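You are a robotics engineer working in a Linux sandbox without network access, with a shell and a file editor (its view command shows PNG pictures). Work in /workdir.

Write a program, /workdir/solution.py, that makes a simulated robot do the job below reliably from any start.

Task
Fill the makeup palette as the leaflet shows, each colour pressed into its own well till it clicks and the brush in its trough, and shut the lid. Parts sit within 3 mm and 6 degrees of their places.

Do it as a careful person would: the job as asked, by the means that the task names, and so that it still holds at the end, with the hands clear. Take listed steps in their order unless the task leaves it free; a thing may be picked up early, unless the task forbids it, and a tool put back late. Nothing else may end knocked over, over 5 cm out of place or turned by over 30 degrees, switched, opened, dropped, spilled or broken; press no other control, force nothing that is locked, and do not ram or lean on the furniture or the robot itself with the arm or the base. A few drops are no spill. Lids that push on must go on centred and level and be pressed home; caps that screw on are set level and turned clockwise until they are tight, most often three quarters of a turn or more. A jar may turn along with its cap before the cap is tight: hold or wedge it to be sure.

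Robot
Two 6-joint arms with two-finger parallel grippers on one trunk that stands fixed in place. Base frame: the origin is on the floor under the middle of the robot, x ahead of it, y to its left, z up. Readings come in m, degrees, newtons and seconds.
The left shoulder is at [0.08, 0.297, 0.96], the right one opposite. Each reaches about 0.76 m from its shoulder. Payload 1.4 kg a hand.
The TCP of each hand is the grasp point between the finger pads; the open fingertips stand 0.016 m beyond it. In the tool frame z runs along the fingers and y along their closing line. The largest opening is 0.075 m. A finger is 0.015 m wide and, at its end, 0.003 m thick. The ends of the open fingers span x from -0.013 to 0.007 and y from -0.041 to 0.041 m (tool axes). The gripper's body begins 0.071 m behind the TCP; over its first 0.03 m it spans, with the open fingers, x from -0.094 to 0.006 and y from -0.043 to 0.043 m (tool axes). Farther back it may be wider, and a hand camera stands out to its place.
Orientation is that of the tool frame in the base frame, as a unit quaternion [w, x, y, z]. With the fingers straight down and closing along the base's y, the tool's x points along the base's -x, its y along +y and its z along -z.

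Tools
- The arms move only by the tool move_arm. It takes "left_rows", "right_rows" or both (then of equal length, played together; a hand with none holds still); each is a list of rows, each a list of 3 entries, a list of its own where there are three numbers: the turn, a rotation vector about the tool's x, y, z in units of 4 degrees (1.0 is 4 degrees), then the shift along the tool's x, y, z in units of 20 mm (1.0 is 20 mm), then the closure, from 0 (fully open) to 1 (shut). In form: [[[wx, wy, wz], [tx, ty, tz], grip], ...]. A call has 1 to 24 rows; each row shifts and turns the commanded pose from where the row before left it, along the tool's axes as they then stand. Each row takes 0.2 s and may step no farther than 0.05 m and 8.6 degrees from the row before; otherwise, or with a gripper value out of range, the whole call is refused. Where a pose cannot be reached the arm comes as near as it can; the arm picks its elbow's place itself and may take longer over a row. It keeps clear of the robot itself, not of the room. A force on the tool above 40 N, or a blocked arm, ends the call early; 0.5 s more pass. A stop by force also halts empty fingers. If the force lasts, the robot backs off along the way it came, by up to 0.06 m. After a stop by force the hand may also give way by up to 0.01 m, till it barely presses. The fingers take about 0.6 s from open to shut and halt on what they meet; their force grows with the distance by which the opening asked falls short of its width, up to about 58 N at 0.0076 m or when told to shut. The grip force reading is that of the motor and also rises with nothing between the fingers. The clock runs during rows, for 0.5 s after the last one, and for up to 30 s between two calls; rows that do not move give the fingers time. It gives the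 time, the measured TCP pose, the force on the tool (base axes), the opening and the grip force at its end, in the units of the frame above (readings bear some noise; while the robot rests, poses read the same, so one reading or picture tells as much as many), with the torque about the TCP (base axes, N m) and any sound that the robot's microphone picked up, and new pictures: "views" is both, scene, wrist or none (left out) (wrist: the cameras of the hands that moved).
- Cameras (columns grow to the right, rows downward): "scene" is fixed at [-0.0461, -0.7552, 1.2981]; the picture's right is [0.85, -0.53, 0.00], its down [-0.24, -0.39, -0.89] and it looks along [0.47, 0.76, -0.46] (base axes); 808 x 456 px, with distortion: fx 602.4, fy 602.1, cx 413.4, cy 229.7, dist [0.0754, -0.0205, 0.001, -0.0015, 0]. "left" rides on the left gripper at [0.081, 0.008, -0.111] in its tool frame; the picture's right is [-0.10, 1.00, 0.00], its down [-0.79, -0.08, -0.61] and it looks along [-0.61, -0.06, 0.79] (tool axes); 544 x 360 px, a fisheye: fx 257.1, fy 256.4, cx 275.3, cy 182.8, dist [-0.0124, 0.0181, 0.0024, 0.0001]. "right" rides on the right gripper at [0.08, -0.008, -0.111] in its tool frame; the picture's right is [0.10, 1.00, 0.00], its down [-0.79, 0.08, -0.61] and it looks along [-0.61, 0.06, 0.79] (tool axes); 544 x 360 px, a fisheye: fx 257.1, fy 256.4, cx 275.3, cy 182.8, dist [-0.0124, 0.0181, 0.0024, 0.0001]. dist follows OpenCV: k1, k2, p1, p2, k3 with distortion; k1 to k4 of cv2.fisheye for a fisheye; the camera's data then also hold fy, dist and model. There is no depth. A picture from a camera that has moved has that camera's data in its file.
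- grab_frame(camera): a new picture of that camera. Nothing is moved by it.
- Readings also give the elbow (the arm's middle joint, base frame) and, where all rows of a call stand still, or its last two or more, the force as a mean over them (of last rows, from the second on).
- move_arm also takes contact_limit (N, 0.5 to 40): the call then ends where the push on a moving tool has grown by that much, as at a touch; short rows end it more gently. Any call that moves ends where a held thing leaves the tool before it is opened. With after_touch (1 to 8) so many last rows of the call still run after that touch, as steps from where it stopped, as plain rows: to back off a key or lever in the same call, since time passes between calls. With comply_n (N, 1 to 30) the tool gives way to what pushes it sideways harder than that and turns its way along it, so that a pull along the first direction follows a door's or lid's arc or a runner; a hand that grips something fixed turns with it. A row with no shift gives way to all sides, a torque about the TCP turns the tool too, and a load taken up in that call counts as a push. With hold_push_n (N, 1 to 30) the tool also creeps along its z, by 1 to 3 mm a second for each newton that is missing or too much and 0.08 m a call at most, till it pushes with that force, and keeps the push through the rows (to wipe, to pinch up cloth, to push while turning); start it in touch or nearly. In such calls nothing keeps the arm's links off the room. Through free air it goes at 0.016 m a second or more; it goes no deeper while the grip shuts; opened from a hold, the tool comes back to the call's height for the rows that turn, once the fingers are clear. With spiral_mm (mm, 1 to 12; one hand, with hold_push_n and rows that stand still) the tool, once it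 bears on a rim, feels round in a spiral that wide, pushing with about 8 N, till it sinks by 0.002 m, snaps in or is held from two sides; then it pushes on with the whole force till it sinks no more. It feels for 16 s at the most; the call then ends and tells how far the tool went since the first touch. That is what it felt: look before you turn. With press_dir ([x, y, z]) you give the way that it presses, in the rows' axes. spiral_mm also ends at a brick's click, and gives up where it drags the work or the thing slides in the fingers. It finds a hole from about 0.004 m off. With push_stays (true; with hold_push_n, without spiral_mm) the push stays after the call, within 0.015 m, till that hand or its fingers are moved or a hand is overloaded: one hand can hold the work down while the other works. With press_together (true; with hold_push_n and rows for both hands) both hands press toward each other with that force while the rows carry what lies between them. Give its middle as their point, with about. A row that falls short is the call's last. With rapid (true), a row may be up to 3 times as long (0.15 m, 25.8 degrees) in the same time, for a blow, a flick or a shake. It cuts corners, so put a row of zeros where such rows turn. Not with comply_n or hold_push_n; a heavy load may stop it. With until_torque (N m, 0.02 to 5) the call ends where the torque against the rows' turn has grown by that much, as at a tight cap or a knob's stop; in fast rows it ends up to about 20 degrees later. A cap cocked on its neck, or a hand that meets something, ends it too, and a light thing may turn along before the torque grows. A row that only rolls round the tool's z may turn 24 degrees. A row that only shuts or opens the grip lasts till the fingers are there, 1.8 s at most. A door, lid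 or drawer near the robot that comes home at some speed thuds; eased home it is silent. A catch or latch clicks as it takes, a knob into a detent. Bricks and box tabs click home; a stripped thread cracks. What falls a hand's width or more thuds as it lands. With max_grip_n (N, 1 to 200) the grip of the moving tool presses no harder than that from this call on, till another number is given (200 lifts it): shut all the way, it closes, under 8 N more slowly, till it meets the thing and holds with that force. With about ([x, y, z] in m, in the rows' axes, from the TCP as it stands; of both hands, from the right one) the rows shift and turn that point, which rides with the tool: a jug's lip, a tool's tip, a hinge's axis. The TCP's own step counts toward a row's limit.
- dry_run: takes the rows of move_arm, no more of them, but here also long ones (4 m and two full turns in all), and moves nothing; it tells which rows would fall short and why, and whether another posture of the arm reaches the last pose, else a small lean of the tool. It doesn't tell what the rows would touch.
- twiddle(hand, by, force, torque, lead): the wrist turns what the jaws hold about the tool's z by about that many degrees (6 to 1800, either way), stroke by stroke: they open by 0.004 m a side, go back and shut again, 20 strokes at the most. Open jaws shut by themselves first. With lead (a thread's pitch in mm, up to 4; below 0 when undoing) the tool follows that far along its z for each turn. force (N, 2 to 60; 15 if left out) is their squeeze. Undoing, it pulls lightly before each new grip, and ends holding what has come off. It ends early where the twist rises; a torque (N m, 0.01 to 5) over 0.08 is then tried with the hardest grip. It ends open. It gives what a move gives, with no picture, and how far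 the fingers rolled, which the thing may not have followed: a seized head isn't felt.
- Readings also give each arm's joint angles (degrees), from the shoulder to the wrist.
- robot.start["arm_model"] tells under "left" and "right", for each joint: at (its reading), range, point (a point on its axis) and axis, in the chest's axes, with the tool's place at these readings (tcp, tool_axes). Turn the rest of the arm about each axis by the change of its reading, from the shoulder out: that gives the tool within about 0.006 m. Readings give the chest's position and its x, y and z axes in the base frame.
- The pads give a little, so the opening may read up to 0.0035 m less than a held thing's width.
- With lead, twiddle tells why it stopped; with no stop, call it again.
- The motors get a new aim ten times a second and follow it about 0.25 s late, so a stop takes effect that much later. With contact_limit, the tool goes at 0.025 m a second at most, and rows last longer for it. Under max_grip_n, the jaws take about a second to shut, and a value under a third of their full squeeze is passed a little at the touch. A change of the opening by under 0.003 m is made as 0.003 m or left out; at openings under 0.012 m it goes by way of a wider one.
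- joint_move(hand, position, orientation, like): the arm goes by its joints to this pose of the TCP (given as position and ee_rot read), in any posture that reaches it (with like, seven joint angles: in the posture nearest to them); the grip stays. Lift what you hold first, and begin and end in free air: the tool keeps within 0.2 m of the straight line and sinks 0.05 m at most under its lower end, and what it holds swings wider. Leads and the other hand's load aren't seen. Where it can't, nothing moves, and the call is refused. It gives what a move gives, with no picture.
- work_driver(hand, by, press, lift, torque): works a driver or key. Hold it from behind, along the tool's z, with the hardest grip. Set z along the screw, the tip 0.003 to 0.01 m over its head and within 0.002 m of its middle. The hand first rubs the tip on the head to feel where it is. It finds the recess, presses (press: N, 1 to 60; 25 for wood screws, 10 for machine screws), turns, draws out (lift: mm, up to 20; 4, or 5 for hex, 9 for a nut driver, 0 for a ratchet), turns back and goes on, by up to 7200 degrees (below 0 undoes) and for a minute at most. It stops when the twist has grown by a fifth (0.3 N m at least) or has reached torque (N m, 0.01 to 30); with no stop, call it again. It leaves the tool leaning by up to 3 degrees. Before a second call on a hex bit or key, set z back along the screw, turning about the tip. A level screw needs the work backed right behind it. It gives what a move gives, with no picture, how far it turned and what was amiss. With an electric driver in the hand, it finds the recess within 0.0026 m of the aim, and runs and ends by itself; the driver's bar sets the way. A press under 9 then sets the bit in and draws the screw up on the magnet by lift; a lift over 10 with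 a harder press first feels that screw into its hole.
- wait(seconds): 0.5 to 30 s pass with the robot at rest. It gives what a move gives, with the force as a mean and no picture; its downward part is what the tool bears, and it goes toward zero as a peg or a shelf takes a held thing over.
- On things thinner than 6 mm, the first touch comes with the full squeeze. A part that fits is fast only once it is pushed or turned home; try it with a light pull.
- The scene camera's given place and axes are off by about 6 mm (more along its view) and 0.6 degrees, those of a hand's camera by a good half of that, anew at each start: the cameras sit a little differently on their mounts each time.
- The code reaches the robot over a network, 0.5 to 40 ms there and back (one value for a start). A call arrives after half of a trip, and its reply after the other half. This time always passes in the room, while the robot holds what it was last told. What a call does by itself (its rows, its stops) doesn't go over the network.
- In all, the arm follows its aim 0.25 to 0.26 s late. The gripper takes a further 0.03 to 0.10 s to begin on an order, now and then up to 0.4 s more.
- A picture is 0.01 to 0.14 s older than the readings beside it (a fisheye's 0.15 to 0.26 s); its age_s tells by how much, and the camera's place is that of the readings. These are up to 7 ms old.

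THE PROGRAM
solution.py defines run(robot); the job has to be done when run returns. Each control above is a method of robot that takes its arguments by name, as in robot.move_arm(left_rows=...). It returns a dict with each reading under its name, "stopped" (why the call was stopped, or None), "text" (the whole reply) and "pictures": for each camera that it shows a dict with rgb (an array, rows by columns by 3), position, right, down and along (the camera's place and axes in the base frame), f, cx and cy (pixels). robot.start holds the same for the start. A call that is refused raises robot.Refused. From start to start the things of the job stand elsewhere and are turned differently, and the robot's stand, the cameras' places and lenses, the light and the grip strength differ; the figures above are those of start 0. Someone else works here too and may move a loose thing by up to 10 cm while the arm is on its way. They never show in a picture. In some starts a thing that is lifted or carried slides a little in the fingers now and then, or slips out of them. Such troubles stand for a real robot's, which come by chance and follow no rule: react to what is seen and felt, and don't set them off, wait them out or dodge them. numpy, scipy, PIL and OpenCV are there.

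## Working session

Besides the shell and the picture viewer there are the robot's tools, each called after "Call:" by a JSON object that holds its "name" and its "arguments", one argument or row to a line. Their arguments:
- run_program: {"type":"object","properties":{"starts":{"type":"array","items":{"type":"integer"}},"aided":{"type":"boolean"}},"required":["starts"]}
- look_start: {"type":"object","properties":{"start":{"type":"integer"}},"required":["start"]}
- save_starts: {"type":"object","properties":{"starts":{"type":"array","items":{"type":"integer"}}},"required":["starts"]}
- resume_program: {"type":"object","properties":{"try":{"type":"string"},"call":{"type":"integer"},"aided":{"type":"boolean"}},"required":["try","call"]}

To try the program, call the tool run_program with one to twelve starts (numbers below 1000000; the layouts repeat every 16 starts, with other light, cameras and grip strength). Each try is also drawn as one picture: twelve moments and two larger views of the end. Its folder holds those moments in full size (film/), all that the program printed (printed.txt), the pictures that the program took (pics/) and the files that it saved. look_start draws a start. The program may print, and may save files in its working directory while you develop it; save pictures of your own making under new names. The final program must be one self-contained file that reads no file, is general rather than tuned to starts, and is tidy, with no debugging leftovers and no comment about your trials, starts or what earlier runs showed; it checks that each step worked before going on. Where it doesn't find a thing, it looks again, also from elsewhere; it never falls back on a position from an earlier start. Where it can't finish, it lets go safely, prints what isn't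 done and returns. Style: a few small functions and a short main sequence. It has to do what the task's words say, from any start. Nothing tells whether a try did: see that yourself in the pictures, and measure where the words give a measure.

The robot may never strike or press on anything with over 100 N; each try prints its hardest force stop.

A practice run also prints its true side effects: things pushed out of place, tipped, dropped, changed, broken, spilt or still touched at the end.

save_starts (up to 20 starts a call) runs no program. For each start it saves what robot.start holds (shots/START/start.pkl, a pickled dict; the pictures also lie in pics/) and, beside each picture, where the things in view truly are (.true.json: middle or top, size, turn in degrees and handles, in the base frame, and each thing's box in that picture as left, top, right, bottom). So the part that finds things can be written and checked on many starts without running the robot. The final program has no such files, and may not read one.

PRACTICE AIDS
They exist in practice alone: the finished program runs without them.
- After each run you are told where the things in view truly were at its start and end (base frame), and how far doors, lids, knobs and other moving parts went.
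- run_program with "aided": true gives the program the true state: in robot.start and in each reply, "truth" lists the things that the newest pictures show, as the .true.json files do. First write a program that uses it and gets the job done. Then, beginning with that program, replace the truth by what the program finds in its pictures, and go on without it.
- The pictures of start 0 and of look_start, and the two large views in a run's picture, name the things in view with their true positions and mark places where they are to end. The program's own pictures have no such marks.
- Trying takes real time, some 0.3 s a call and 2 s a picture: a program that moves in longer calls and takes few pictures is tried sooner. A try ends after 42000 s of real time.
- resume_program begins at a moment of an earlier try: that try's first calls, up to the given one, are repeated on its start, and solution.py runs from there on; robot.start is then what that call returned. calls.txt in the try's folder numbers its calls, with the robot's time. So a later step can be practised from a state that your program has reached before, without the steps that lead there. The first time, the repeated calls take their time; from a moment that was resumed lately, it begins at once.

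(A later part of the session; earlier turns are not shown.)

```bash
cd /workdir && cat src/j_things.py src/e_arm.py
```

```text
# ---------------------------------------------------------------- finding the pans and the brush

YAWS = {"square": rad(np.arange(0, 90, 10)), "round": np.zeros(1), "brush": rad(np.arange(0, 360, 4))}
LEVEL, RESTING = [0.005, 0.005, 0.0015, 0.015, 0.015, 0.15], [0.004, 0.004, 0.0002, 0.004, 0.004, 0.1]
GRIPPED = [0.0015, 0.0005, 0.001, 0.01, 0.015, 0.01]
HAZE = 0.28  # how far the lid's pane draws a colour toward the table's


def table_mask(view, scene):
    palette = box(scene.palette, (-0.122, -0.074, 0), (0.122, 0.078, PALETTE_TOP))
    return view.clear_of([palette, leaflet_box(scene.leaflet), ROBOT_BASE[0], *scene.seated_boxes(),
                          *lid_bars(scene.palette, scene.lid)])


def behind_lid(scene, eye, points):
    return blocked(eye, points - eye, [lid_box(scene.palette, scene.lid)], 1)


def colours_at(view, mask, points):
    """Colours of those of the points that the view shows; unknown if it shows too few."""
    uv = view.project(points)
    seen = within(mask, uv)
    return sample(view.rgb, uv[seen]) + 3 if seen.mean() > 0.25 else np.full((1, 3), np.nan)


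def hue(colour):
    return np.log(colour) - np.log(colour).mean()


def table_hue(views, scene):
    """Hue of the table around the palette, as one camera shows it."""
    points = apply(scene.palette, np.vstack([circle(radius, 0, 60)[:, :3] for radius in (0.13, 0.15, 0.17)]))
    colours = np.vstack([colours_at(view, table_mask(view, scene), points) for view in views])
    return hue(np.nanmedian(colours, 0))


def contrast_between(a, b):
    """Difference of two colours, in which a change of hue counts more than shade does."""
    d = np.log((a + 10) / (b + 10))
    return np.linalg.norm(d - 0.6 * d.mean(-1, keepdims=True), axis=-1)


def peaks(top, score, least, count):
    score = cv2.GaussianBlur(score.astype(np.float32), (0, 0), 0.8) * top.valid
    found = (score > least) & (score == cv2.dilate(score, np.ones((13, 13))))
    return top.points[found][np.argsort(-score[found])][:count]


def blobs(view, mask, *area):
    """Where pans may lie, ringed by edges and calm within; and where the brush's small dark tip may be."""
    top = Map(view, TABLE + 0.011, 0.002, mask, *area)
    top.valid &= np.linalg.norm(top.points - view.eye, axis=-1) < 0.68
    log = np.log(top.rgb + 10)
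    light, slopes, ring = log.mean(2), np.gradient(log, axis=(0, 1)), 0
    for way in circle(1 / top.step, 0, 8)[:4, :2]:
        step = np.linalg.norm(np.tensordot(unit(way), slopes, 1), axis=-1).clip(0, 0.25) ** 0.5 * top.valid
        for side in (way, -way):
            calm, *rim = (np.roll(step, np.round(radius * side).astype(int), (0, 1))
                          for radius in (0.006, 0.013, 0.015, 0.017, 0.019))
            ring += (np.max(rim, 0) - calm) / 8
    wide, narrow = (cv2.GaussianBlur(light, (0, 0), width / top.step) for width in (0.012, 0.003))
    return peaks(top, ring, 0.04, 20), peaks(top, wide - narrow, 0.08, 30)


def pan_score(view, mask, shape, poses):
    """How well the picture's edges run along those of a pan, for poses that are turned alike."""
    eye = apply(inv(poses[0]), view.eye)
    edges = thing_edges(shape, eye)
    rise = np.where(facing(edges, eye), np.minimum(np.abs(edges[:, 2] - PAN_RIM / 2) / -0.008, 0), 0.7)
    across = 0.0014 * (edges[:, 6:] + np.outer(rise, UP))
    inner, outer = (view.project(apply(poses, edges[:, :3] + d)) for d in (-across, across))
    seen = within(mask, inner) & within(mask, outer)
    step = np.sqrt(np.minimum(contrast_between(sample(view.rgb, inner), sample(view.rgb, outer)), 0.5))
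    return (step * seen).sum(1) / np.maximum(seen.sum(1), 0.7 * len(edges))


def brush_score(view, mask, poses):
    """How well the picture shows a pale handle, a copper ferrule and a dark tip, for each pose."""
    def colours(points):
        uv = view.project(apply(poses, points))
        return np.where(within(mask, uv)[..., None], np.log(sample(view.rgb, uv) + 5), np.nan)
    across = [(0, HEIGHT)] + [(y, z) for y in (-0.0095, 0.0095) for z in (0, HEIGHT)]
    handle = colours([(x, y, z) for x in np.linspace(-0.047, 0.014, 5) for y, z in across]).reshape(-1, 5, 5, 3)
    light = handle.mean(-1)
    ridge = np.nan_to_num(light[..., 0] - np.maximum(light[..., 1:3].min(-1), light[..., 3:].min(-1)))
    ferrule, tip, *beside = np.swapaxes(colours([(0.028, 0, 0.009), (0.044, 0, 0.008), (0.044, 0.019, 0.004),
                                                 (0.044, -0.019, 0.004), (0.076, 0, 0.004)]), 0, 1)
    dark = np.fmin.reduce(np.mean(beside, -1)) - tip.mean(-1)
    red = (ferrule - np.fmax.reduce(handle[:, :, 0], 1)) @ [1, 0, -1]
    parts = np.nan_to_num([ridge.clip(-0.2, 0.3).mean(1) * 3, dark.clip(0, 0.8), red.clip(0, 0.4) * 1.5])
    return np.cbrt(parts.clip(0).prod(0))


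def score_of(view, mask, shape, poses):
    return brush_score(view, mask, poses) if shape == "brush" else pan_score(view, mask, shape, poses)


def scan(view, mask, shape, point):
    """Score and pose with which a thing fits a blob best. The brush's blob is its dark end."""
    steps = np.arange(-0.009, 0.01, 0.003)
    shifts = frame(p=[(point[0] + x, point[1] + y, TABLE) for x in steps for y in steps])
    poses = spin(2, YAWS[shape])[:, None] @ shift(-0.043 * (shape == "brush"))
    poses = (shifts @ poses).reshape(1 if shape == "brush" else len(poses), -1, 4, 4)
    scores = np.array([score_of(view, mask, shape, turned) for turned in poses])
    return scores.max(), poses.reshape(-1, 4, 4)[scores.argmax()]


def fit_thing(view, mask, shape, start, spread=LEVEL, reaches=(4, 3, 2)):
    return Fit(view, view.rgb, mask, lambda eye, reach: thing_edges(shape, eye), start, spread, reaches)


def refit(view, mask, shape, pose, spread, radius):
    """The best of the fits begun around a pose, or None if it is poor."""
    steps = np.arange(-radius, radius + 0.001, 0.004)
    fit = max((fit_thing(view, mask, shape, shift(x, y) @ pose, spread) for x in steps for y in steps),
              key=lambda fit: fit.merit * min(fit.seen.mean(), 0.6))
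    return fit.pose if fit.quality > 0.6 and fit.seen.mean() > 0.3 else None


def sighting(view, scene, mask, shape, fit):
    """A fitted thing with its colour against the table's; its weight tells how well it is seen to lie on the table."""
    top, ring = (colours_at(view, mask, apply(fit.pose, points[:, :3]))
                 for points in (circle(0.006, HEIGHT, 8), circle(HALF[shape][0] + 0.022, 0, 24)))
    table, haze = np.median(ring, 0), HAZE * behind_lid(scene, view.eye, fit.pose[:3, 3])
    odd = np.median(contrast_between(ring, table)) / 0.11, np.linalg.norm(hue(table) - scene.table_hue[view.side]) / 0.06
    thing = Thing(shape, levelled(fit.pose), 100 * (np.median(top, 0) / table - haze).clip(0.05) / (1 - haze))
    thing.range = np.linalg.norm(view.eye - fit.pose[:3, 3])
    thing.weight = (fit.quality - 0.55) * fit.seen.mean() ** 2 / max(thing.range, 0.3) ** 2 / 4 * (1 - max(odd) ** 4)
    return thing


def identify(view, scene, mask, point, shapes):
    """The thing at a blob, or None."""
    best, found = 0.2, None
    for shape in shapes:
        score, pose = scan(view, mask, shape, point)
        if score > 0.24:
            fit = fit_thing(view, mask, shape, pose)
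            merit = fit.quality * (score if shape == "brush" else score_of(view, mask, shape, fit.pose[None])[0])
            if merit > best and fit.quality > 0.62 and fit.seen.mean() > 0.6:
                thing = sighting(view, scene, mask, shape, fit)
                thing.sure = shape != "brush" or score > 0.48
                thing.weight *= 1 if thing.sure else 0.4
                if thing.weight > 0 and np.isfinite(thing.colour).all():
                    best, found = merit, thing
    return found


def sightings(view, scene, *area):
    mask, found = table_mask(view, scene), []
    for points, shapes in zip(blobs(view, mask, *area), (("square", "round"), ("brush",))):
        for point in points:
            if all(np.linalg.norm(point - thing.pose[:3, 3]) > 0.028 for thing in found):
                found += filter(None, [identify(view, scene, mask, point, shapes)])
    return found


def merge(sighted):
    """One thing for each group of sightings at the same place, the surest first."""
    sighted, things = sorted(sighted, key=lambda thing: -thing.weight), []
    while sighted:
        group = [thing for thing in sighted if gap(thing.pose, sighted[0].pose) < 0.028]
        sighted = [thing for thing in sighted if thing not in group]
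        votes = {shape: sum(thing.weight ** 2 for thing in group if thing.shape == shape) for shape in HALF}
        shape = max(votes, key=votes.get)
        group = [thing for thing in group if (thing.shape == "brush") == (shape == "brush")]
        weights = [thing.weight for thing in group]
        yaw = next(heading(thing.pose) for thing in group if thing.shape == shape)
        x, y = np.average([thing.pose[:2, 3] for thing in group], 0, weights)
        things.append(Thing(shape, lying(x, y, yaw), np.median([thing.colour for thing in group], 0)))
        things[-1].weight = sum(weights)
    return sorted(things, key=lambda thing: -thing.weight)


def assign(things, printed_colours):
    """The things in the order of their wells, or None if some are missing."""
    pans, brushes = ([thing for thing in things if (thing.shape == "brush") == brush] for brush in (False, True))
    if len(pans) < 12 or not brushes:
        return None
    seen = np.array([thing.colour for thing in pans])
    doubt = [[0.3 * (thing.shape != shape) + 0.1 / thing.weight for thing in pans] for shape in SHAPES[:12]]
    chosen = np.arange(12)
    for _ in range(4):
        wanted = np.maximum(printed_colours * seen[chosen].std(0) + seen[chosen].mean(0), 5)
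        miss = contrast_between(wanted[:, None], seen)
        wells, chosen = linear_sum_assignment(miss + doubt)
    if miss[wells, chosen].max() < 0.4:
        return [Thing(shape, pans[i].pose, pans[i].colour) for shape, i in zip(SHAPES, chosen)] + brushes[:1]


def notice(view, scene, *area):
    """Move the loose things to where the view shows them; gives those that it shows."""
    things, seen = scene.loose(), sightings(view, scene, *area)
    cost = np.ones((len(things), len(seen)))
    for (i, thing), (j, other) in itertools.product(enumerate(things), enumerate(seen)):
        way = gap(thing.pose, other.pose)
        if (thing.shape == "brush") == (other.shape == "brush") and (way < 0.03 or thing.lost or way < 0.13):
            cost[i, j] = contrast_between(thing.colour, other.colour) + 0.15 * (thing.shape != other.shape) + \
                (way > 0.03) * (0.1 + 0.04 / other.weight)
    pairs = [(things[i], seen[j]) for i, j in zip(*linear_sum_assignment(cost.clip(0, 0.45))) if cost[i, j] < 0.4]
    for thing, other in pairs:
        news = other.sure and (other.range < 0.35 or gap(thing.pose, other.pose) > 0.03)
        if other.shape == thing.shape and (news or thing.lost):
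            thing.move_to(other.pose)
    return [thing for thing, other in pairs if other.shape == thing.shape]


def around(pose, radius):
    return pose[:2, 3] - radius, pose[:2, 3] + radius


def notice_on_palette(view, scene, thing):
    """Move a fallen thing to where the view shows a patch of its colour on the palette; tells whether there is one."""
    mask = view.clear_of(lid_bars(scene.palette, scene.lid))
    top = Map(view, TABLE + 0.02, 0.002, mask, *around(scene.palette, 0.18))
    outside = (np.abs(apply(inv(scene.palette), top.points)[..., :2]) - PALETTE_HALF).max(-1)
    table, palette, found = top.valid & (outside > 0.02), top.valid & (outside < 0.002), []
    if not (table.any() and palette.any()):
        return False
    tone = 100 * top.rgb / np.median(top.rgb[table], 0)
    rivals = [np.median(tone[palette], 0)] + [other.colour for other in scene.things if other.seated]
    own, *others = (contrast_between(tone, colour) for colour in [thing.colour] + rivals)
    lead = (np.min(others, 0) - own) / (contrast_between(np.array(rivals), thing.colour).min() + 0.01)
    alike, way = lead.clip(0, 1) * (own < 0.6) * palette, np.linalg.norm(top.points - thing.fallen, axis=-1)
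    for yaw in YAWS[thing.shape]:
        x, y = top.local(0.06, yaw)
        beyond = np.maximum(np.abs(x) - min(HALF[thing.shape][0], HANDLE / 2), np.abs(y) - HALF[thing.shape][1])
        score = correlate(alike, ((beyond < 0) - 0.6 * ((beyond > 0.005) & (beyond < 0.011))) / (beyond < 0).sum())
        score -= 2 * way
        found.append((score.max(), *top.points.reshape(-1, 3)[score.argmax(), :2], yaw))
    score, *place = max(found)
    if score > 0.3:
        thing.pose, thing.lost = lying(*place, TABLE + PALETTE_TOP), False
    return score > 0.3


def shows_ferrule(view, mask, pose):
    """Whether there is copper where a brush at this pose has its ferrule."""
    ferrule, handle = (np.log(colours_at(view, mask, apply(pose, circle(0.003, 0.012, 12)[:, :3] + (x, 0, 0)))) @ (1, 0, -1)
                       for x in (0.028, 0))
    return np.percentile(ferrule, 70) - np.median(handle) > 0.15


def lies_in_well(view, scene, k):
    def top_edges(eye, reach):
        edges = thing_edges(SHAPES[k], eye)
        return edges[edges[:, 2] > 0.01]
    place, mask = scene.palette @ seat(k), view.clear_of(lid_bars(scene.palette, scene.lid))
    fit = Fit(view, view.rgb, mask, top_edges, place, LEVEL, (4, 3, 2))
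    there = fit.quality > 0.75 and (np.abs(between(place, fit.pose)[[0, 1, 5]]) < (0.006, 0.0035, 0.07)).all()
    return there and (SHAPES[k] != "brush" or shows_ferrule(view, mask, fit.pose))


def check_load(view, arm):
    """Learn from the view how the load sits between the fingers, where it may have slid; tells whether it did."""
    def fit_at(x, z):
        fit = fit_thing(view, view.open, arm.load.shape, view.tool @ arm.held @ shift(x, 0, z), GRIPPED)
        return fit, np.hypot(x, 1.5 * z)
    fits = [fit_at(x, z) for x in np.arange(-0.008, 0.009, 0.004) for z in (-0.003, 0, 0.003)]
    fit, way = max(fits, key=lambda pair: pair[0].merit * (1 - 28 * pair[1]))
    good = fit.quality > 0.7 + 15 * way
    if good:
        arm.held = inv(view.tool) @ fit.pose
    return good


# ---------------------------------------------------------------- moving an arm

FRICTION = rad([0.28, 0.78, 0.5, 0.45, 0.47, 0.39])
STIFFNESS = np.array([80, 80, 80, 18, 15, 10])
TIP = np.array([0.003, 0, 0.016])
UP = np.array([0.0, 0, 1])
MAX_OPENING = 0.075


def give(side, q, force):
    """How far each joint has to be told to go beyond q for the fingertips to push with this force."""
    *joints, tool = links(side, q)
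    return sweeps(joints, (tool @ frame(p=TIP))[..., :3, 3]) @ force / STIFFNESS


class Trouble(Exception):
    """A step did not go as it should."""


class Arm:
    def __init__(self, robot, side, calibration):
        self.robot, self.side, self.calibration = robot, side, calibration
        self.reply, self.closure, self.heard = robot.start, 0.0, ""
        self.command, self.adrift = read_pose(robot.start, side), False
        self.load, self.held, self.outlook = None, None, None

    @property
    def joints(self):
        return inverse(self.side, read_pose(self.reply, self.side))

    @property
    def lag(self):
        return np.tanh((inverse(self.side, self.command) - self.joints) / 0.002)

    @property
    def pose(self):
        return self.calibration.tool(self.side, self.joints, self.lag)

    @property
    def opening(self):
        return self.reply[self.side + "_opening"]

    @property
    def support(self):
        return self.reply[self.side + "_contact_force"][2]

    @property
    def fingertips(self):
        return np.array([[x, s * self.opening / 2, TIP[2]] for x in (-0.001, 0.007) for s in (1, -1)])

    def play(self, joint_path, step=0.04, rest=0, **options):
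        """Command the joint angles of the path one after the other, in rows of at most step metres."""
        rows = []
        for q in joint_path:
            goal = forward(self.side, q.clip(JOINT_LOW + 0.01, JOINT_HIGH - 0.01))
            d = between(self.command, goal)
            count = int(max(np.linalg.norm(d[:3]) / step, np.linalg.norm(d[3:]) / rad(8))) + 1
            for left in range(count, 0, -1):
                d = between(self.command, goal) / left
                rows.append([(d[3:] / rad(4)).tolist(), (d[:3] / 0.02).tolist(), self.closure])
                self.command = nudge(self.command, d)
        rows += [[[0, 0, 0], [0, 0, 0], self.closure]] * rest
        for first in range(0, len(rows), 24):
            self.reply = self.robot.move_arm(**{self.side + "_rows": rows[first:first + 24]}, **options)
            self.heard += self.reply.get("heard", "")
            cut = self.reply["stopped"] or next((key for key in self.reply if "out of reach" in key), None)
            if cut:
                self.command, self.adrift = read_pose(self.reply, self.side), True
                raise Trouble(cut)

    def follow(self, poses, forces=(0, 0, 0), **options):
        """Go through the poses, each joint led by its friction and by its give under the forces at the fingertips."""
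        path, before = [], self.joints
        for T, force in zip(poses, np.broadcast_to(forces, (len(poses), 3))):
            q = self.calibration.joints(self.side, T)
            path.append(q + give(self.side, q, force) + FRICTION * np.tanh((q - before) / rad(0.15)))
            before = q
        self.play(path, **options)

    def slide(self, goal, step=0.02, force=(0, 0, 0), **options):
        """Go straight to the goal, while the force builds up."""
        start = self.pose
        d = between(start, goal)
        count = int(max(np.linalg.norm(d[:3]) / step, np.linalg.norm(d[3:]) / rad(6))) + 1
        parts = np.arange(1, count + 1) / count
        self.follow([nudge(start, f * d) for f in parts], np.outer(parts, force), **options)

    def lift(self, height):
        self.slide(shift(z=height) @ self.pose, 0.01)

    def settle(self, goal, slack, tries):
        """Go to the goal, aiming past it after falling short and short of it after overshooting; gives the miss."""
        lead, miss = np.zeros(3), goal[:3, 3] - self.pose[:3, 3]
        for _ in range(tries):
            self.slide(frame(p=lead) @ goal, 0.008)
            before, miss = miss, goal[:3, 3] - self.pose[:3, 3]
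            if (np.abs(miss) < slack).all():
                break
            lead = np.where(before * miss > 0, lead.clip(*np.sort([0 * miss, 9 * miss], 0)) + 0.4 * miss, -0.3 * miss)
        return miss

    def touch(self, goal, beyond=True):
        """Sink to the goal, or beyond it, till something bears the tool; gives how far below the goal it aimed."""
        self.slide(shift(z=0.008) @ goal, 0.008)
        free = min(self.support, 3.5)
        for below in np.arange(0.001, 0.035, 0.003):
            before = self.pose[2, 3]
            self.slide(shift(z=-below) @ goal, 0.004)
            borne, height = self.support > free + 1.6, self.pose[2, 3]
            if (borne and (before - height < 0.0012 or self.support > 7)) if beyond else (borne or height < goal[2, 3]):
                return below
        raise Trouble("felt nothing")

    def press(self, sound, most=29):
        """Push down harder and harder till the sound is heard or the fingers slip, and ease off."""
        here = self.pose
        for force in range(8, 41, 4):
            self.follow([here] * 2, np.outer([2 - force, -force], UP))
            slipped = np.linalg.norm(apply(self.pose, TIP) - apply(here, TIP)) > 0.017
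            if sound in self.heard or self.support > most or slipped:
                break
        self.follow([here] * 3, np.outer([-force / 2, -force / 5, 0], UP))
        return sound in self.heard

    def feel(self, points, height):
        return self.calibration.feel(self.side, self.joints, self.lag, points, height)

    def grip(self, opening, **options):
        self.closure = float(np.clip(1 - opening / MAX_OPENING, 0, 1))
        self.play([], rest=1, **options)

    def release(self, height=0.025):
        """Open just enough and draw the fingers up; spread wide in the wells, they would take the palette along."""
        if self.opening > 0.004:
            self.grip(self.opening + 0.012)
        self.lift(height)

    def find_command(self):
        """After a stop, set the commanded pose anew; the hand has to be in free air."""
        if self.adrift:
            self.command, self.adrift = read_pose(self.reply, self.side), False
            x, y, z, w = Rotation.from_matrix(self.command[:3, :3]).as_quat()
            self.reply = self.robot.joint_move(hand=self.side, position=self.command[:3, 3].tolist(),
                                               orientation=[w, x, y, z])

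    def look(self):
        self.play([], rest=1, views="wrist")
        view = View(self.reply["pictures"][self.side], self.side, self.joints, self.lag, self.opening, self.calibration)
        if self.closure == 0:
            self.outlook = view
        return view
```

```bash
cd /workdir && cat src/f_room.py src/c_models.py src/z_dev.py; cat sm.sh rl.py t10.py
```

```text
# ---------------------------------------------------------------- keeping clear of the room

def beads(a, b, count):
    """Spheres (x, y, z, radius) strung from a to b."""
    return np.linspace(a, b, count)


FINGER = np.vstack([beads((0.003, 0.0015, 0.013, 0.004), (0.003 + x / 5, 0.004, 0.0, 0.0065), 3) for x in (0, -0.06)] +
                   [beads((x / 3, 0.006, -0.012, 0.009), (x, 0.012, -0.058, 0.016), 4) for x in (-0.004, -0.042, -0.08)])
HAND = np.vstack([beads((x, -0.026, -0.088, 0.024), (x, 0.026, -0.088, 0.024), 3) for x in (-0.076, -0.044, -0.012)] +
                 [beads((-0.044, 0, -0.12, 0.04), (-0.044, 0, -0.165, 0.04), 3), [(-0.08, 0, -0.166, 0.036)],
                  beads((0.01, 0, -0.125, 0.016), (0.06, 0, -0.125, 0.016), 3), [(0.083, 0, -0.114, 0.02)]])
WRIST = beads((0, 0, 0, 0.042), (0, 0, -0.074, 0.042), 3)
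FOREARM = beads((0, 0, 0.03, 0.055), (0.22, 0, 0.06, 0.04), 6)
UPPER_ARM = beads((0, 0, 0.08, 0.05), (0, 0, 0.264, 0.055), 4)


def arm_spheres(side, q, opening):
    """Centres and radii of spheres that cover an arm."""
    frames, finger = links(side, q), FINGER + [0, opening / 2, 0, 0]
    parts = ((6, np.vstack([finger, finger * [1, -1, 1, 1], HAND])), (3, WRIST), (2, FOREARM), (1, UPPER_ARM))
    return np.concatenate([apply(frames[k], S[:, :3]) for k, S in parts], -2), np.concatenate([S[:, 3] for _, S in parts])


def box(T, low, high):
    """Pose of the middle and half size of a box given by two corners in the frame T."""
    low, high = np.array(low, float), np.array(high, float)
    return T @ frame(p=(low + high) / 2), (high - low) / 2


def clearance(centres, radii, boxes):
    """Least distance between the spheres of each posture and the boxes, up to 0.05 m."""
    least = np.full(len(centres), 0.05)
    low, high = centres.min(0, initial=9) - radii[:, None], centres.max(0, initial=-9) + radii[:, None]
    for T, half in boxes:
        reach = np.abs(T[:3, :3]) @ half + 0.05
        near = ((low < T[:3, 3] + reach) & (high > T[:3, 3] - reach)).all(1)
        if near.any():
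            outside = np.maximum(np.abs((centres[:, near] - T[:3, 3]) @ T[:3, :3]) - half, 0)
            least = np.minimum(least, (np.sqrt(np.einsum("...i,...i", outside, outside)) - radii[near]).min(1))
    return least


def lid_frame(palette, angle):
    """Frame on the hinge with y out along the lid and z away from its outer face."""
    return palette @ shift(0, *HINGE) @ spin(0, -angle) @ spin(2, np.pi)


def lid_box(palette, angle):
    return box(lid_frame(palette, angle), (-0.122, 0, -0.002), (0.122, LID_LENGTH + 0.006, LID_THICKNESS))


def lid_bars(palette, angle):
    """The frame around the lid's clear pane."""
    T = lid_frame(palette, angle)
    return [box(T, (x - 0.008, 0, -0.001), (x + 0.008, LID_LENGTH, 0.016)) for x in (-0.115, 0.115)] + \
        [box(T, (-0.12, y - 0.009, -0.001), (0.12, y + 0.009, 0.016)) for y in (LID_LENGTH - 0.008, 0.007)]


def palette_box(palette):
    return box(palette, (*np.negative(PALETTE_HALF), 0), (*PALETTE_HALF, WELL_FLOOR + HEIGHT))


def thing_box(shape, pose):
    hx, hy = HALF[shape]
    return box(pose, (-hx, -hy, 0), (hx, hy, HEIGHT))


def thing_spheres(shape):
    return beads((-0.048, 0, 0.0065, 0.009), (0.048, 0, 0.0065, 0.009), 7) if shape == "brush" else \
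        np.array([[x, y, 0.0065, 0.009] for x in (-0.008, 0.008) for y in (-0.008, 0.008)])


ROBOT_BASE = [box(np.eye(4), (-0.3, -0.42, TABLE), (0.161, 0.42, 0.857))] + \
             [box(shift(0.06, y), (-0.05, -0.05, 0), (0.05, 0.05, 0.93)) for y in (0.3, -0.3)]
TABLE_TOP = box(np.eye(4), (0, -1, 0), (2, 1, TABLE))
PARKED = {side: shift(0.24, SHOULDER[side][1], 1.0) @ DOWN for side in SIDES}


class Thing:
    """A pan or the brush. It is seated once it lies in its well and fast once it has been pressed home.

    While it may be lying on the palette, fallen holds the place where it fell. sides are the arms that can get it."""

    def __init__(self, shape, pose, colour):
        self.shape, self.pose, self.colour = shape, pose, colour
        self.seated, self.fast, self.lost, self.fallen, self.sides = False, False, False, None, SIDES
        self.failed = np.zeros((len(SIDES), len(GRIPS[shape]), len(TILTS)))

    def move_to(self, pose):
        """Of the poses that look the same as this one, take the one that is turned least."""
        change = heading(pose) - heading(self.pose)
        period = {"square": np.pi / 2, "round": 1e-6, "brush": 2 * np.pi}[self.shape]
        self.pose, self.lost, self.fallen = pose @ spin(2, wrap(change, period) - change), False, None

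    def fall(self, pose):
        self.pose, self.seated, self.lost, self.fallen = levelled(pose), False, True, levelled(pose)[:3, 3]


class Scene:
    """What stands where. things[k] is the one that belongs in well k."""

    def __init__(self, calibration, arms):
        self.calibration, self.arms, self.rng = calibration, arms, np.random.default_rng(0)
        self.things, self.leaflet, self.table_hue, self.lid, self.palette_lost = [], None, {}, LID_OPEN, True
        self.ground = np.array([[0.3, -0.3], [0.3, 0.26], [0.5, 0]], np.float32)

    @property
    def empty(self):
        return [k for k in range(len(WELLS)) if not (self.things and self.things[k].seated)]

    @property
    def open_wells(self):
        return [k for k in range(len(WELLS)) if not (self.things and self.things[k].fast)]

    @property
    def palette(self):
        return self.calibration.palette()

    def loose(self, but=None):
        away = [but] + [arm.load for arm in self.arms.values()]
        return [thing for thing in self.things if not thing.seated and thing not in away]

    def loose_boxes(self, but):
        return [thing_box(thing.shape, thing.pose) for thing in self.loose(but)]

    def seated_boxes(self):
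        return [thing_box(thing.shape, self.palette @ seat(k)) for k, thing in enumerate(self.things) if thing.seated]

    def map_ground(self):
        """Only the area among the things is taken to be table."""
        points = [apply(thing.pose, corners(thing.shape)) for thing in self.things]
        points += [apply(self.palette, box_corners(*PALETTE_HALF, 0, 0)), apply(self.leaflet, LEAFLET_FOOT)]
        self.ground = cv2.convexHull(np.vstack(points)[:, :2].astype(np.float32))[:, 0]

    def inland(self, points):
        return min(cv2.pointPolygonTest(self.ground, (float(x), float(y)), True) for x, y, _ in points)

    def furniture(self, side):
        """The robot, the leaflet, and whatever may stand beside the table."""
        other = PARKED[SIDES[side == "left"]][1, 3]
        right, left = min(self.ground[:, 1].min() - 0.15, -0.5), max(self.ground[:, 1].max() + 0.09, 0.38)
        boxes = [box(shift(y=other), (0, -0.07, 0.97), (0.34, 0.07, 1.4)),
                 box(shift(y=left), (0, 0, 0), (1, 1, 2)), box(shift(y=right), (0, -1, 0), (1, 0, 2))]
        return boxes + ROBOT_BASE + ([] if self.leaflet is None else [leaflet_box(self.leaflet)])

    def at_palette(self, side, palette):
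        """What a hand that works in the palette has to keep clear of, and what only its fingers may meet."""
        return self.furniture(side) + [lid_box(palette, self.lid)] * int(self.lid > 0.3), [palette_box(palette)]

    def obstacles(self, side, palette, but=None):
        return self.furniture(side) + [lid_box(palette, self.lid), palette_box(palette)] + \
            self.loose_boxes(but)


def leaflet_box(leaflet):
    return box(leaflet, (-LEAFLET_HALF[0] - 0.005, -LEAFLET_HALF[1], -0.03), (*np.add(LEAFLET_HALF, 0.005), 0.005))


# ---------------------------------------------------------------- shapes of the things
# Each thing's frame lies in the middle of its underside. The palette's x runs toward the trough, its y toward the hinge.

PALETTE_HALF, PALETTE_TOP, WELL_FLOOR = (0.12, 0.072), 0.012, 0.006
HINGE, LID_LENGTH, LID_THICKNESS, LID_OPEN = (0.075, 0.012), 0.15, 0.02, rad(118)
WELLS = [(-0.092 + 0.046 * column, y) for y in (0.044, 0.0, -0.0447) for column in range(4)] + [(0.094, -0.001)]
HALF = {"square": (0.014, 0.014), "round": (0.015, 0.015), "brush": (0.055, 0.0065)}
HEIGHT, PAN_RIM, HANDLE = 0.013, 0.012, 0.077
SHAPES = ["square"] * 8 + ["round"] * 4 + ["brush"]
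LEAFLET_HALF, LEAFLET_SLOPE = (0.21, 0.15), rad(60.5)
LEAFLET_FOOT = np.array([[x, -LEAFLET_HALF[1], 0] for x in (-LEAFLET_HALF[0], LEAFLET_HALF[0])])


def standing(x, y, yaw):
    """Frame in the middle of a leaflet's face, from the place of its lower edge."""
    return lying(x, y, yaw) @ spin(0, LEAFLET_SLOPE) @ shift(y=LEAFLET_HALF[1])


def well_frame(palette, k):
    """Frame in the middle of a well's rim, with x toward the hinge."""
    return palette @ shift(*WELLS[k], PALETTE_TOP) @ spin(2, np.pi / 2)


def box_corners(hx, hy, low, high):
    return np.array(list(itertools.product((-hx, hx), (-hy, hy), (low, high))))


def corners(shape):
    if shape == "round":
        return np.vstack([circle(HALF[shape][0], z, 12)[:, :3] for z in (0, HEIGHT)])
    return box_corners(*HALF[shape], 0, HEIGHT)


def well_rim(k):
    rim = {"square": rectangle(0.01464, 0.01464, PALETTE_TOP, 6, 6), "round": circle(0.0163, PALETTE_TOP, 24),
           "brush": rectangle(0.0074, 0.0568, PALETTE_TOP, 2, 20)}[SHAPES[k]]
    rim[:, :2] += WELLS[k]
    return rim


RIMS = [well_rim(k) for k in range(len(WELLS))]
BRISTLES = np.vstack([edge((0.036, s * 0.0053, 0.0065), (0.05, s * 0.0048, 0.0065), (0, s, 0), 4) for s in (1, -1)] +
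                     [edge((0.0555, -0.001, 0.0065), (0.0555, 0.001, 0.0065), (1, 0, 0), 2)])


def seat(k):
    """Pose, on the palette, of the thing in well k."""
    return well_frame(np.eye(4), k) @ shift(z=WELL_FLOOR - PALETTE_TOP)


def palette_edges(eye, empty, inner):
    """The outline but for its hinge side; with inner also the empty wells' rims and the far edges of the pans."""
    outline = rectangle(0.1192, 0.0715, PALETTE_TOP, 46, 28, 0.003)
    outline[facing(outline, eye), 2] = 0
    parts, full = [outline[outline[:, 7] < 0.5]] + [RIMS[k] for k in empty if inner], np.setdiff1d(range(12), empty)
    for k in full[:12 * inner]:
        top = rectangle(0.0138, 0.0138, 0, 4, 4) if SHAPES[k] == "square" else circle(0.0148, 0, 16)
        top[:, :3] += (*WELLS[k], WELL_FLOOR + PAN_RIM)
        parts.append(top[~facing(top, eye)] * np.repeat([1, 1, -1], 3))
    edges = np.vstack(parts)
    pans = [(seat(k) @ shift(z=HEIGHT / 2), np.array([0.0135, 0.0135, 0.0055])) for k in full]
    return edges[~blocked(eye, edges[:, :3] - eye, pans, 0.97)]


def thing_edges(shape, eye):
    """A thing's silhouette, and the edges between its top and the sides in view."""
    (hx, hy), middle = np.subtract(HALF[shape], 0.0002), np.zeros(9)
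    height = HEIGHT if shape == "brush" else PAN_RIM
    if shape == "brush":
        hx, middle[0] = HANDLE / 2, HANDLE / 2 - hx
    counts, eye = (16, 3) if shape == "brush" else (8, 8), eye - middle[:3]
    top, foot = (circle(hx, z, 32) if shape == "round" else rectangle(hx, hy, z, *counts) for z in (height, 0))
    parts = [top, foot[facing(foot, eye)]]
    for sx, sy in itertools.product((-1, 1), repeat=2):
        if shape != "round" and (sx * eye[0] > hx) != (sy * eye[1] > hy):
            parts.append(edge((sx * hx, sy * hy, 0.003), (sx * hx, sy * hy, height - 0.002), (sx, sy, 0), 2))
    return np.vstack([part + middle for part in parts] + [BRISTLES] * (shape == "brush"))


def finger_edges(opening):
    """The fingers' outline as their own camera sees it, in the tool frame."""
    w = opening / 2
    return np.vstack([part for s in (1, -1) for part in (
        edge((0.007, s * (w + 0.002), 0.013), (0.007, s * (w + 0.0055), -0.006), (0, s, 0), 12),
        edge((0.007, s * (w + 0.0117), -0.025), (0.007, s * (w + 0.0221), -0.05), (0, s, 0), 12),
        edge((-0.0097, s * w, 0.012), (-0.0317, s * w, -0.02), (0, -s, 0), 14),
        edge((0.007, s * (w + 0.0005), 0.013), (0.007, s * (w + 0.002), 0.013), (0, 0, 1), 2))])




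# ======== dev harness
import pickle, time, traceback, functools
np.set_printoptions(precision=1, suppress=True, linewidth=200)
LOG, TRACE, DEV = [], [], dict(depth=0, t=0, truth=[])
def tr(*a):
    line = "%6.1f %3d " % (DEV["t"], len(LOG)) + " " * DEV["depth"] + " ".join(("%.2f" % x if isinstance(x, (float, np.floating)) else str(x)) for x in a)
    with open("trace.txt", "a") as f: f.write(line + "\n")
class Spy:
    def __init__(s, r): s.r, s.start, s.Refused = r, r.start, r.Refused
    def __getattr__(s, n):
        def call(**k):
            o = getattr(s.r, n)(**k); DEV["t"] = o.get("t", DEV["t"])
            if o.get("pictures") and "truth" in o: DEV["truth"] = o["truth"]
            LOG.append(dict(name=n, kw=k, o={a: b for a, b in o.items() if a not in ("text", "pictures")}))
            if o.get("stopped") or o.get("heard"): tr("**", o.get("stopped"), o.get("heard"))
            for key in o:
                if "out of reach" in key: tr("**", key, o[key])
            return o
        return call
def pp(P): return "(%.3f,%.3f,%.0f)" % (P[0, 3], P[1, 3], np.degrees(heading(P)))
def true_near(p, names=("pan", "brush")):
    T = [t for t in DEV["truth"] if any(n in t["name"] for n in names) and "yaw" in t]
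    return min(T, key=lambda t: np.linalg.norm(np.array(t["centre"]) - p)) if T else None
def true_palette():
    t = true_near(np.zeros(3), ("makeup",))
    return t and lying(*t["centre"][:2], rad(t["yaw"]))
def spy(owner, name, before=None, after=None):
    f = owner[name] if isinstance(owner, dict) else getattr(owner, name)
    @functools.wraps(f)
    def g(*a, **k):
        if before: tr(name, *before(*a, **k))
        DEV["depth"] += bool(before); t0 = time.process_time()
        try: r = f(*a, **k)
        finally: DEV["depth"] -= bool(before)
        if after: tr(name, "->", *after(r, *a, **k), *(["cpu %.0f" % (time.process_time() - t0)] if time.process_time() - t0 > 3 else []))
        return r
    if isinstance(owner, dict): owner[name] = g
    else: setattr(owner, name, g)
VIEWS = []
def saw(v, arm):
    VIEWS.append(dict(pic=v.pic, side=v.side, joints=v.joints, lag=v.lag, opening=v.opening, state=arm.calibration.state.copy(), call=len(LOG), held=arm.held if arm.load else None, shape=arm.load and arm.load.shape, truth=DEV["truth"], tool=v.tool))
    return ["#%d" % (len(VIEWS) - 1), arm.side]
def load_err(r, view, arm):
    T = view.tool @ arm.held; c = apply(T, (0, 0, .0065)); t = true_near(c); P = true_palette(); S = DEV["scene"]
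    h = between(inv(hold(0)), arm.held)
    out = [r, "x,y,z", apply(inv(arm.held), PAD) * 1000, "tilt", np.degrees(np.arccos(T[2, 2]))]
    if t and P is not None: out += ["err vs palette", (apply(inv(S.palette), c) - apply(inv(P), t["centre"])) * 1000, "true tilt", t["tilt"]]
    return out
def pal_err(r, view, scene, arm):
    P = true_palette(); return [r, "surprise", scene.calibration.surprise] + ([] if P is None else [between(P, scene.palette)[[0, 1, 5]] * [1000, 1000, 57.3]])
def tilt_of(T): return "yaw %.0f tilt %.0f" % (np.degrees(heading(T @ DOWN)), np.degrees(np.arcsin(-T[2, 0])) * -1)
G_ = globals()
spy(Arm, "look", None, saw)
spy(Arm, "settle", None, lambda r, *a, **k: [r * 1000])
spy(Arm, "touch", None, lambda r, arm, goal, *a, **k: [r * 1000, "err", (arm.pose[:3, 3] - goal[:3, 3]) * 1000, "F", arm.support])
spy(Arm, "feel", None, lambda r, arm, *a: [r, arm.calibration.surprise])
spy(Arm, "press", None, lambda r, arm, *a: [r, "max F", max(e["o"][arm.side + "_contact_force"][2] for e in LOG[-4:])])
spy(G_, "route", None, lambda r, scene, arm, goal: [arm.side, len(r), goal[:3, 3] * 1000, tilt_of(goal)])
spy(G_, "check_load", None, load_err)
spy(G_, "check_palette", None, pal_err)
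spy(G_, "notice", None, lambda r, view, scene, *a: [[scene.things.index(t) for t in r]])
spy(G_, "pick_up", lambda scene, arm, thing, way, tilt: [scene.things.index(thing), pp(thing.pose), way], lambda r, scene, arm, thing, *a: [arm.opening * 1000, apply(inv(arm.held), PAD) * 1000])
spy(G_, "put_down", lambda scene, arm, spot: [pp(spot)])
spy(G_, "set_in", lambda scene, arm, k: [k])
spy(G_, "ease_in", lambda arm, well, way: [way], lambda r, arm, well, way: [r, between(well, arm.pose @ arm.held) * [1000, 1000, 1000, 57, 57, 57], "F", arm.support])
spy(G_, "press_home", lambda scene, k: [k])
spy(G_, "lies_in_well", None, lambda r, *a: [r])
spy(G_, "notice_on_palette", None, lambda r, v, s, t: [r, pp(t.pose), true_near(t.pose[:3, 3])])
spy(G_, "rescue", lambda s, t: [s.things.index(t)])
spy(G_, "drag", lambda scene, arm, palettes, rib: [arm.side, pp(palettes[0]), pp(palettes[-1])], lambda r, scene, *a: [pp(scene.palette)])
spy(G_, "pinch", None, lambda r, arm: [arm.opening * 1000, apply(arm.pose, TIP) * 1000])
spy(G_, "shut_lid", lambda scene: [])
spy(G_, "look_at", lambda *a, **k: [])
spy(G_, "tour", lambda *a, **k: [])
spy(G_, "find_things", lambda *a, **k: [], lambda r, *a: [pp(t.pose) for t in r])
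spy(G_, "plan_drag", None, lambda r, *a: [r and (pp(r[0][-1]), r[1], r[3])])
spy(G_, "plan_relay", None, lambda r, *a: [r[0]])
spy(G_, "fill", lambda scene, k, carry: [k, carry[0], carry[1], np.degrees(TILTS[carry[4]])])
spy(G_, "refit", None, lambda r, *a: [r is not None])
_print = print
def print(*a): tr("!!", *a)
spy(G_, "survey", lambda scene: DEV.update(scene=scene) or [])
_run = run
def run(robot):
    try: _run(Spy(robot))
    except Exception: tr(traceback.format_exc()); _print(traceback.format_exc()[-600:])
    finally:
        pickle.dump(dict(start=robot.start, log=LOG, views=VIEWS), open("log.pkl", "wb")); S = DEV["scene"]
        _print("END t", DEV["t"], "calls", len(LOG), "empty", S.empty, "lid", S.lid)
#!/bin/bash
# usage: sm.sh RUN : one-line summary per start + troubles
for d in /workdir/runs/$1*; do echo "== $(basename $d) $(grep END $d/printed.txt) drags $(grep -c ' drag [lr]' $d/trace.txt) puts $(grep -c 'put_down' $d/trace.txt) ease $(grep -c 'ease_in -> True' $d/trace.txt)/$(grep -c 'ease_in ->' $d/trace.txt)"; grep -E '!!|Error' $d/trace.txt | cut -c1-${2:-110} | head -${3:-12}; done
from dev import *
import sys
def runlog(name):
    d=pickle.load(open(glob.glob(f'runs/{name}*/log.pkl')[0],'rb'));cal=Calibration(d['start'])
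    def view(i):
        e=d['views'][i];cal.state=e['state'].copy();return View(e['pic'],e['side'],e['joints'],e['lag'],e['opening'],cal),e
    return d,cal,view
def crop(im,uv,w,h,sc): 
    return np.ascontiguousarray(np.rot90(cv2.getRectSubPix(im,(w*sc,h*sc),tuple(map(float,(uv+.5)*sc))),2))
def grid(ims,n):
    ims=list(ims)+[ims[0]*0]*(-len(ims)%n);cv2.imwrite('v/a.png',np.vstack([np.hstack(ims[i:i+n]) for i in range(0,len(ims),n)]))
class FA: pass
def scene_of(cal,e,seated=(),leaf=None):
    S=Scene(cal,{});S.things=[Thing(s,np.eye(4),None) for s in SHAPES]
    for k in seated: S.things[k].seated=True;S.things[k].pose=well_frame(S.palette,k)@shift(z=-.006)
    a=FA();a.load=Thing(e['shape'],None,None) if e['shape'] else None;a.held=e['held']
    S.leaflet=standing(.9,.9,0) if leaf is None else leaf
    return S,a
def up(im): return np.ascontiguousarray(np.rot90(im,2))
def calls(d,cal,side,a,b):
    """replay commanded poses; print cmd vs measured"""
    cmd=read_pose(d['start'],side);cal.state=[e for e in d['views'] if e['call']<=a+1][-1]['state']
    for i,e in enumerate(d['log'][:b]):
        o=e['o']
        if e['name']=='joint_move' and e['kw']['hand']==side: cmd=read_pose(d['log'][i-1]['o'],side)
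        rows=e['kw'].get(side+'_rows',[])
        for w,t,g in rows: cmd=nudge(cmd,np.r_[np.array(t)*.02,np.array(w)*rad(4)])
        if o.get('stopped'): cmd=read_pose(o,side)
        if i>=a:
            q=inverse(side,read_pose(o,side));qc=inverse(side,cmd);T=cal.tool(side,q,np.tanh((qc-q)/.002))
            print(i,len(rows),'p',T[:3,3]*1000,'cmd-meas',(cmd[:3,3]-read_pose(o,side)[:3,3])*1000,'dq',np.degrees(qc-q),'F',np.array(o[side+'_contact_force']),'op %.1f'%(o[side+'_opening']*1000))
import sys,glob,re
for f in sorted(glob.glob('runs/%s*/trace.txt'%sys.argv[1])):
    on=False
    for l in open(f):
        if re.search(r' drag [lr]',l): on=True;out=f[5:16]+' '+l.split('drag')[1].strip()
        elif on and 'pinch' in l: out+=' p'+l.split('->')[1].split()[0][:4]
        elif on and ('drag ->' in l or '!!' in l): print(out,l[11:70].strip());on=False
```

```bash
cd /workdir && ./sm.sh 031 110 8; python t10.py 031 | cut -c1-200; python t10.py 030 | cut -c1-200
```

```text
== 031_start101 END t 2529.9 calls 1622 empty [6, 7, 8, 9, 10, 11, 12] lid 2.059488517353309 drags 17 puts 18 ease 8/11
 287.1 181 !! Trouble: the well can't be reached with this grip
 381.8 261 !! Trouble: the fingers are at the wrong height
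 591.8 404 !! Trouble: stopped in row 2 (right hand): the held thing left the tool; the commanded pose is now 
 630.5 430 !! Trouble: a thing or its well is out of reach
 690.3 459 !! Trouble: stopped in row 5 (right hand): the held thing left the tool; the commanded pose is now 
1155.1 797 !! Trouble: a thing doesn't sit right in its well
1195.2 823 !! Trouble: the thing has moved
1315.2 915 !! Trouble: a thing doesn't sit right in its well
== 031_start69 END t 1989.8 calls 1439 empty [] lid 0 drags 2 puts 15 ease 13/19
 162.8  88 !! Trouble: the fingers are at the wrong height
 312.8 194 !! Trouble: the fingers are at the wrong height
 455.3 307 !! Trouble: the thing doesn't go into its well
 716.5 495 !! Trouble: there is no room for the palette
1019.9 701 !! Trouble: the fingers are at the wrong height
1131.2 785 !! Trouble: the fingers are at the wrong height
1252.4 878 !! Trouble: the fingers are at the wrong height
1435.1 1004 !! Trouble: the fingers are at the wrong height
== 031_start79 END t 1098.4 calls 754 empty [] lid 0 drags 2 puts 5 ease 13/13
 152.7  91 !! Trouble: there is no room for the palette
1098.4 754 !! The palette is filled and shut.
== 031_start85 END t 1496.3 calls 992 empty [12] lid 2.059488517353309 drags 3 puts 10 ease 12/12
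 342.5 216 !! Trouble: the fingers are at the wrong height
 548.6 351 !! Trouble: stopped in row 4 (right hand): the held thing left the tool; the commanded pose is now 
 784.7 510 !! Trouble: the thing has moved
 916.6 609 !! Trouble: a thing or its well is out of reach
1315.1 897 !! Trouble: a thing or its well is out of reach
1324.5 901 !! Trouble: a thing or its well is out of reach
1332.8 904 !! Trouble: a thing or its well is out of reach
1340.2 907 !! Trouble: a thing or its well is out of reach
== 031_start92 END t 1102.1 calls 758 empty [] lid 0 drags 2 puts 5 ease 13/13
 455.0 284 !! Trouble: the thing has moved
 571.1 366 !! Trouble: the thing has moved
1102.1 758 !! The palette is filled and shut.
== 031_start95 END t 1244.6 calls 866 empty [] lid 0 drags 2 puts 8 ease 13/13
  82.4  34 !! Trouble: the thing has moved
 923.3 647 !! Trouble: the palette has moved
1051.9 738 !! Trouble: the palette has moved
1244.6 866 !! The palette is filled and shut.
031_start10 right (0.643,-0.051,72) (0.478,-0.059,98) p16.2 p14.8 p15.1 !! Trouble: stopped in row 2 (right hand): the held thing l
031_start10 right (0.577,-0.056,75) (0.479,-0.066,99) p14.8 p14.5 p14.5 p15.1 !! Trouble: stopped in row 5 (right hand): the held thing l
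031_start10 right (0.510,-0.052,81) (0.469,0.104,89) !! Trouble: the rib is not between the fingers
031_start10 right (0.506,-0.049,81) (0.467,0.102,90) !! Trouble: the rib is not between the fingers
031_start10 right (0.505,-0.049,81) (0.467,0.104,86) !! Trouble: the rib is not between the fingers
031_start10 right (0.505,-0.049,81) (0.471,0.107,87) !! Trouble: the rib is not between the fingers
031_start10 right (0.506,-0.049,81) (0.467,0.106,87) !! Trouble: the rib is not between the fingers
031_start10 right (0.506,-0.049,81) (0.473,0.109,88) !! Trouble: the rib is not between the fingers
031_start10 right (0.507,-0.049,81) (0.466,0.105,90) !! Trouble: the rib is not between the fingers
031_start10 right (0.507,-0.049,81) (0.470,0.107,86) !! Trouble: the rib is not between the fingers
031_start10 right (0.506,-0.049,81) (0.469,0.106,91) !! Trouble: the rib is not between the fingers
031_start10 right (0.506,-0.049,81) (0.472,0.112,86) !! Trouble: the rib is not between the fingers
031_start10 right (0.506,-0.049,81) (0.468,0.105,89) !! Trouble: the rib is not between the fingers
031_start10 right (0.506,-0.049,81) (0.468,0.103,91) !! Trouble: the rib is not between the fingers
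031_start10 right (0.507,-0.049,81) (0.476,0.108,85) !! Trouble: the rib is not between the fingers
031_start10 right (0.506,-0.049,81) (0.511,-0.215,126) p14.5 p17.7 p17.4 !! Trouble: stopped in row 5 (right hand): the held thing
031_start10 right (0.516,-0.079,89) (0.511,-0.214,124) p17.7 p14.5 p14.8 !! Trouble: stopped in row 4 (right hand): the held thing
031_start69 right (0.643,-0.050,73) (0.589,-0.154,17) p18.2 p14.6 p14.6 p14.6 p14.6 p14.6 drag -> (0.595,-0.148,25)
031_start69 right (0.593,-0.151,24) (0.595,-0.147,-45) p17.5 drag -> (0.596,-0.151,-41)
031_start79 left (0.590,0.032,180) (0.423,0.002,-166) p16.0 p15.6 p15.6 p16.3 drag -> (0.434,-0.003,-167)
031_start79 left (0.433,-0.001,-166) (0.426,0.094,-162) p17.5 drag -> (0.436,0.083,-163)
031_start85 right (0.644,-0.053,72) (0.487,-0.051,97) p16.8 p14.6 p15.1 !! Trouble: stopped in row 4 (right hand): the held thing l
031_start85 right (0.562,-0.044,76) (0.479,0.015,80) p15.0 p14.6 p14.5 p14.5 p14.5 drag -> (0.485,0.021,79)
031_start85 left (0.481,0.017,78) (0.492,-0.147,108) p18.2 drag -> (0.478,-0.134,104)
031_start92 right (0.484,-0.034,-93) (0.471,-0.123,-43) p16.5 drag -> (0.471,-0.120,-50)
031_start92 right (0.470,-0.123,-52) (0.459,-0.016,-44) p17.7 drag -> (0.463,0.007,-45)
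031_start95 left (0.592,0.031,180) (0.421,-0.016,-172) p16.1 p15.6 p16.1 p16.3 p16.6 drag -> (0.431,-0.014,-168)
031_start95 left (0.422,-0.011,-167) (0.426,0.032,141) p18.4 !! Trouble: the palette has moved
030_start69 right (0.645,-0.054,72) (0.602,-0.146,28) drag -> (0.597,-0.120,41)
030_start69 right (0.592,-0.124,40) (0.488,0.059,79) !! Trouble: stopped in row 15 (right hand): the held thing
030_start69 right (0.520,0.017,62) (0.482,0.035,78) drag -> (0.500,0.035,70)
030_start69 right (0.500,0.035,70) (0.482,0.028,77) drag -> (0.501,0.034,70)
030_start69 right (0.501,0.034,70) (0.485,0.035,76) drag -> (0.500,0.036,71)
030_start69 left (0.500,0.036,71) (0.479,0.040,93) !! Trouble: stopped in row 14 (left hand): the held thing l
030_start73 right (0.447,-0.210,165) (0.455,-0.125,174) drag -> (0.449,-0.134,172)
030_start75 right (0.413,-0.151,-87) (0.380,-0.145,-51) drag -> (0.389,-0.152,-59)
030_start75 right (0.389,-0.152,-59) (0.371,-0.144,-55) drag -> (0.382,-0.147,-58)
030_start78 right (0.601,-0.160,-147) (0.482,-0.253,-151) drag -> (0.497,-0.241,-147)
030_start79 left (0.591,0.030,180) (0.479,-0.006,164) !! Trouble: stopped in row 2 (left hand): the held thing le
030_start79 left (0.512,0.004,178) (0.425,0.064,139) !! Trouble: stopped in row 14 (left hand): the held thing l
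030_start79 left (0.462,0.054,161) (0.425,0.048,144) drag -> (0.427,0.058,148)
030_start85 right (0.645,-0.055,72) (0.482,0.022,79) !! Trouble: stopped in row 1 (right hand): the held thing l
```

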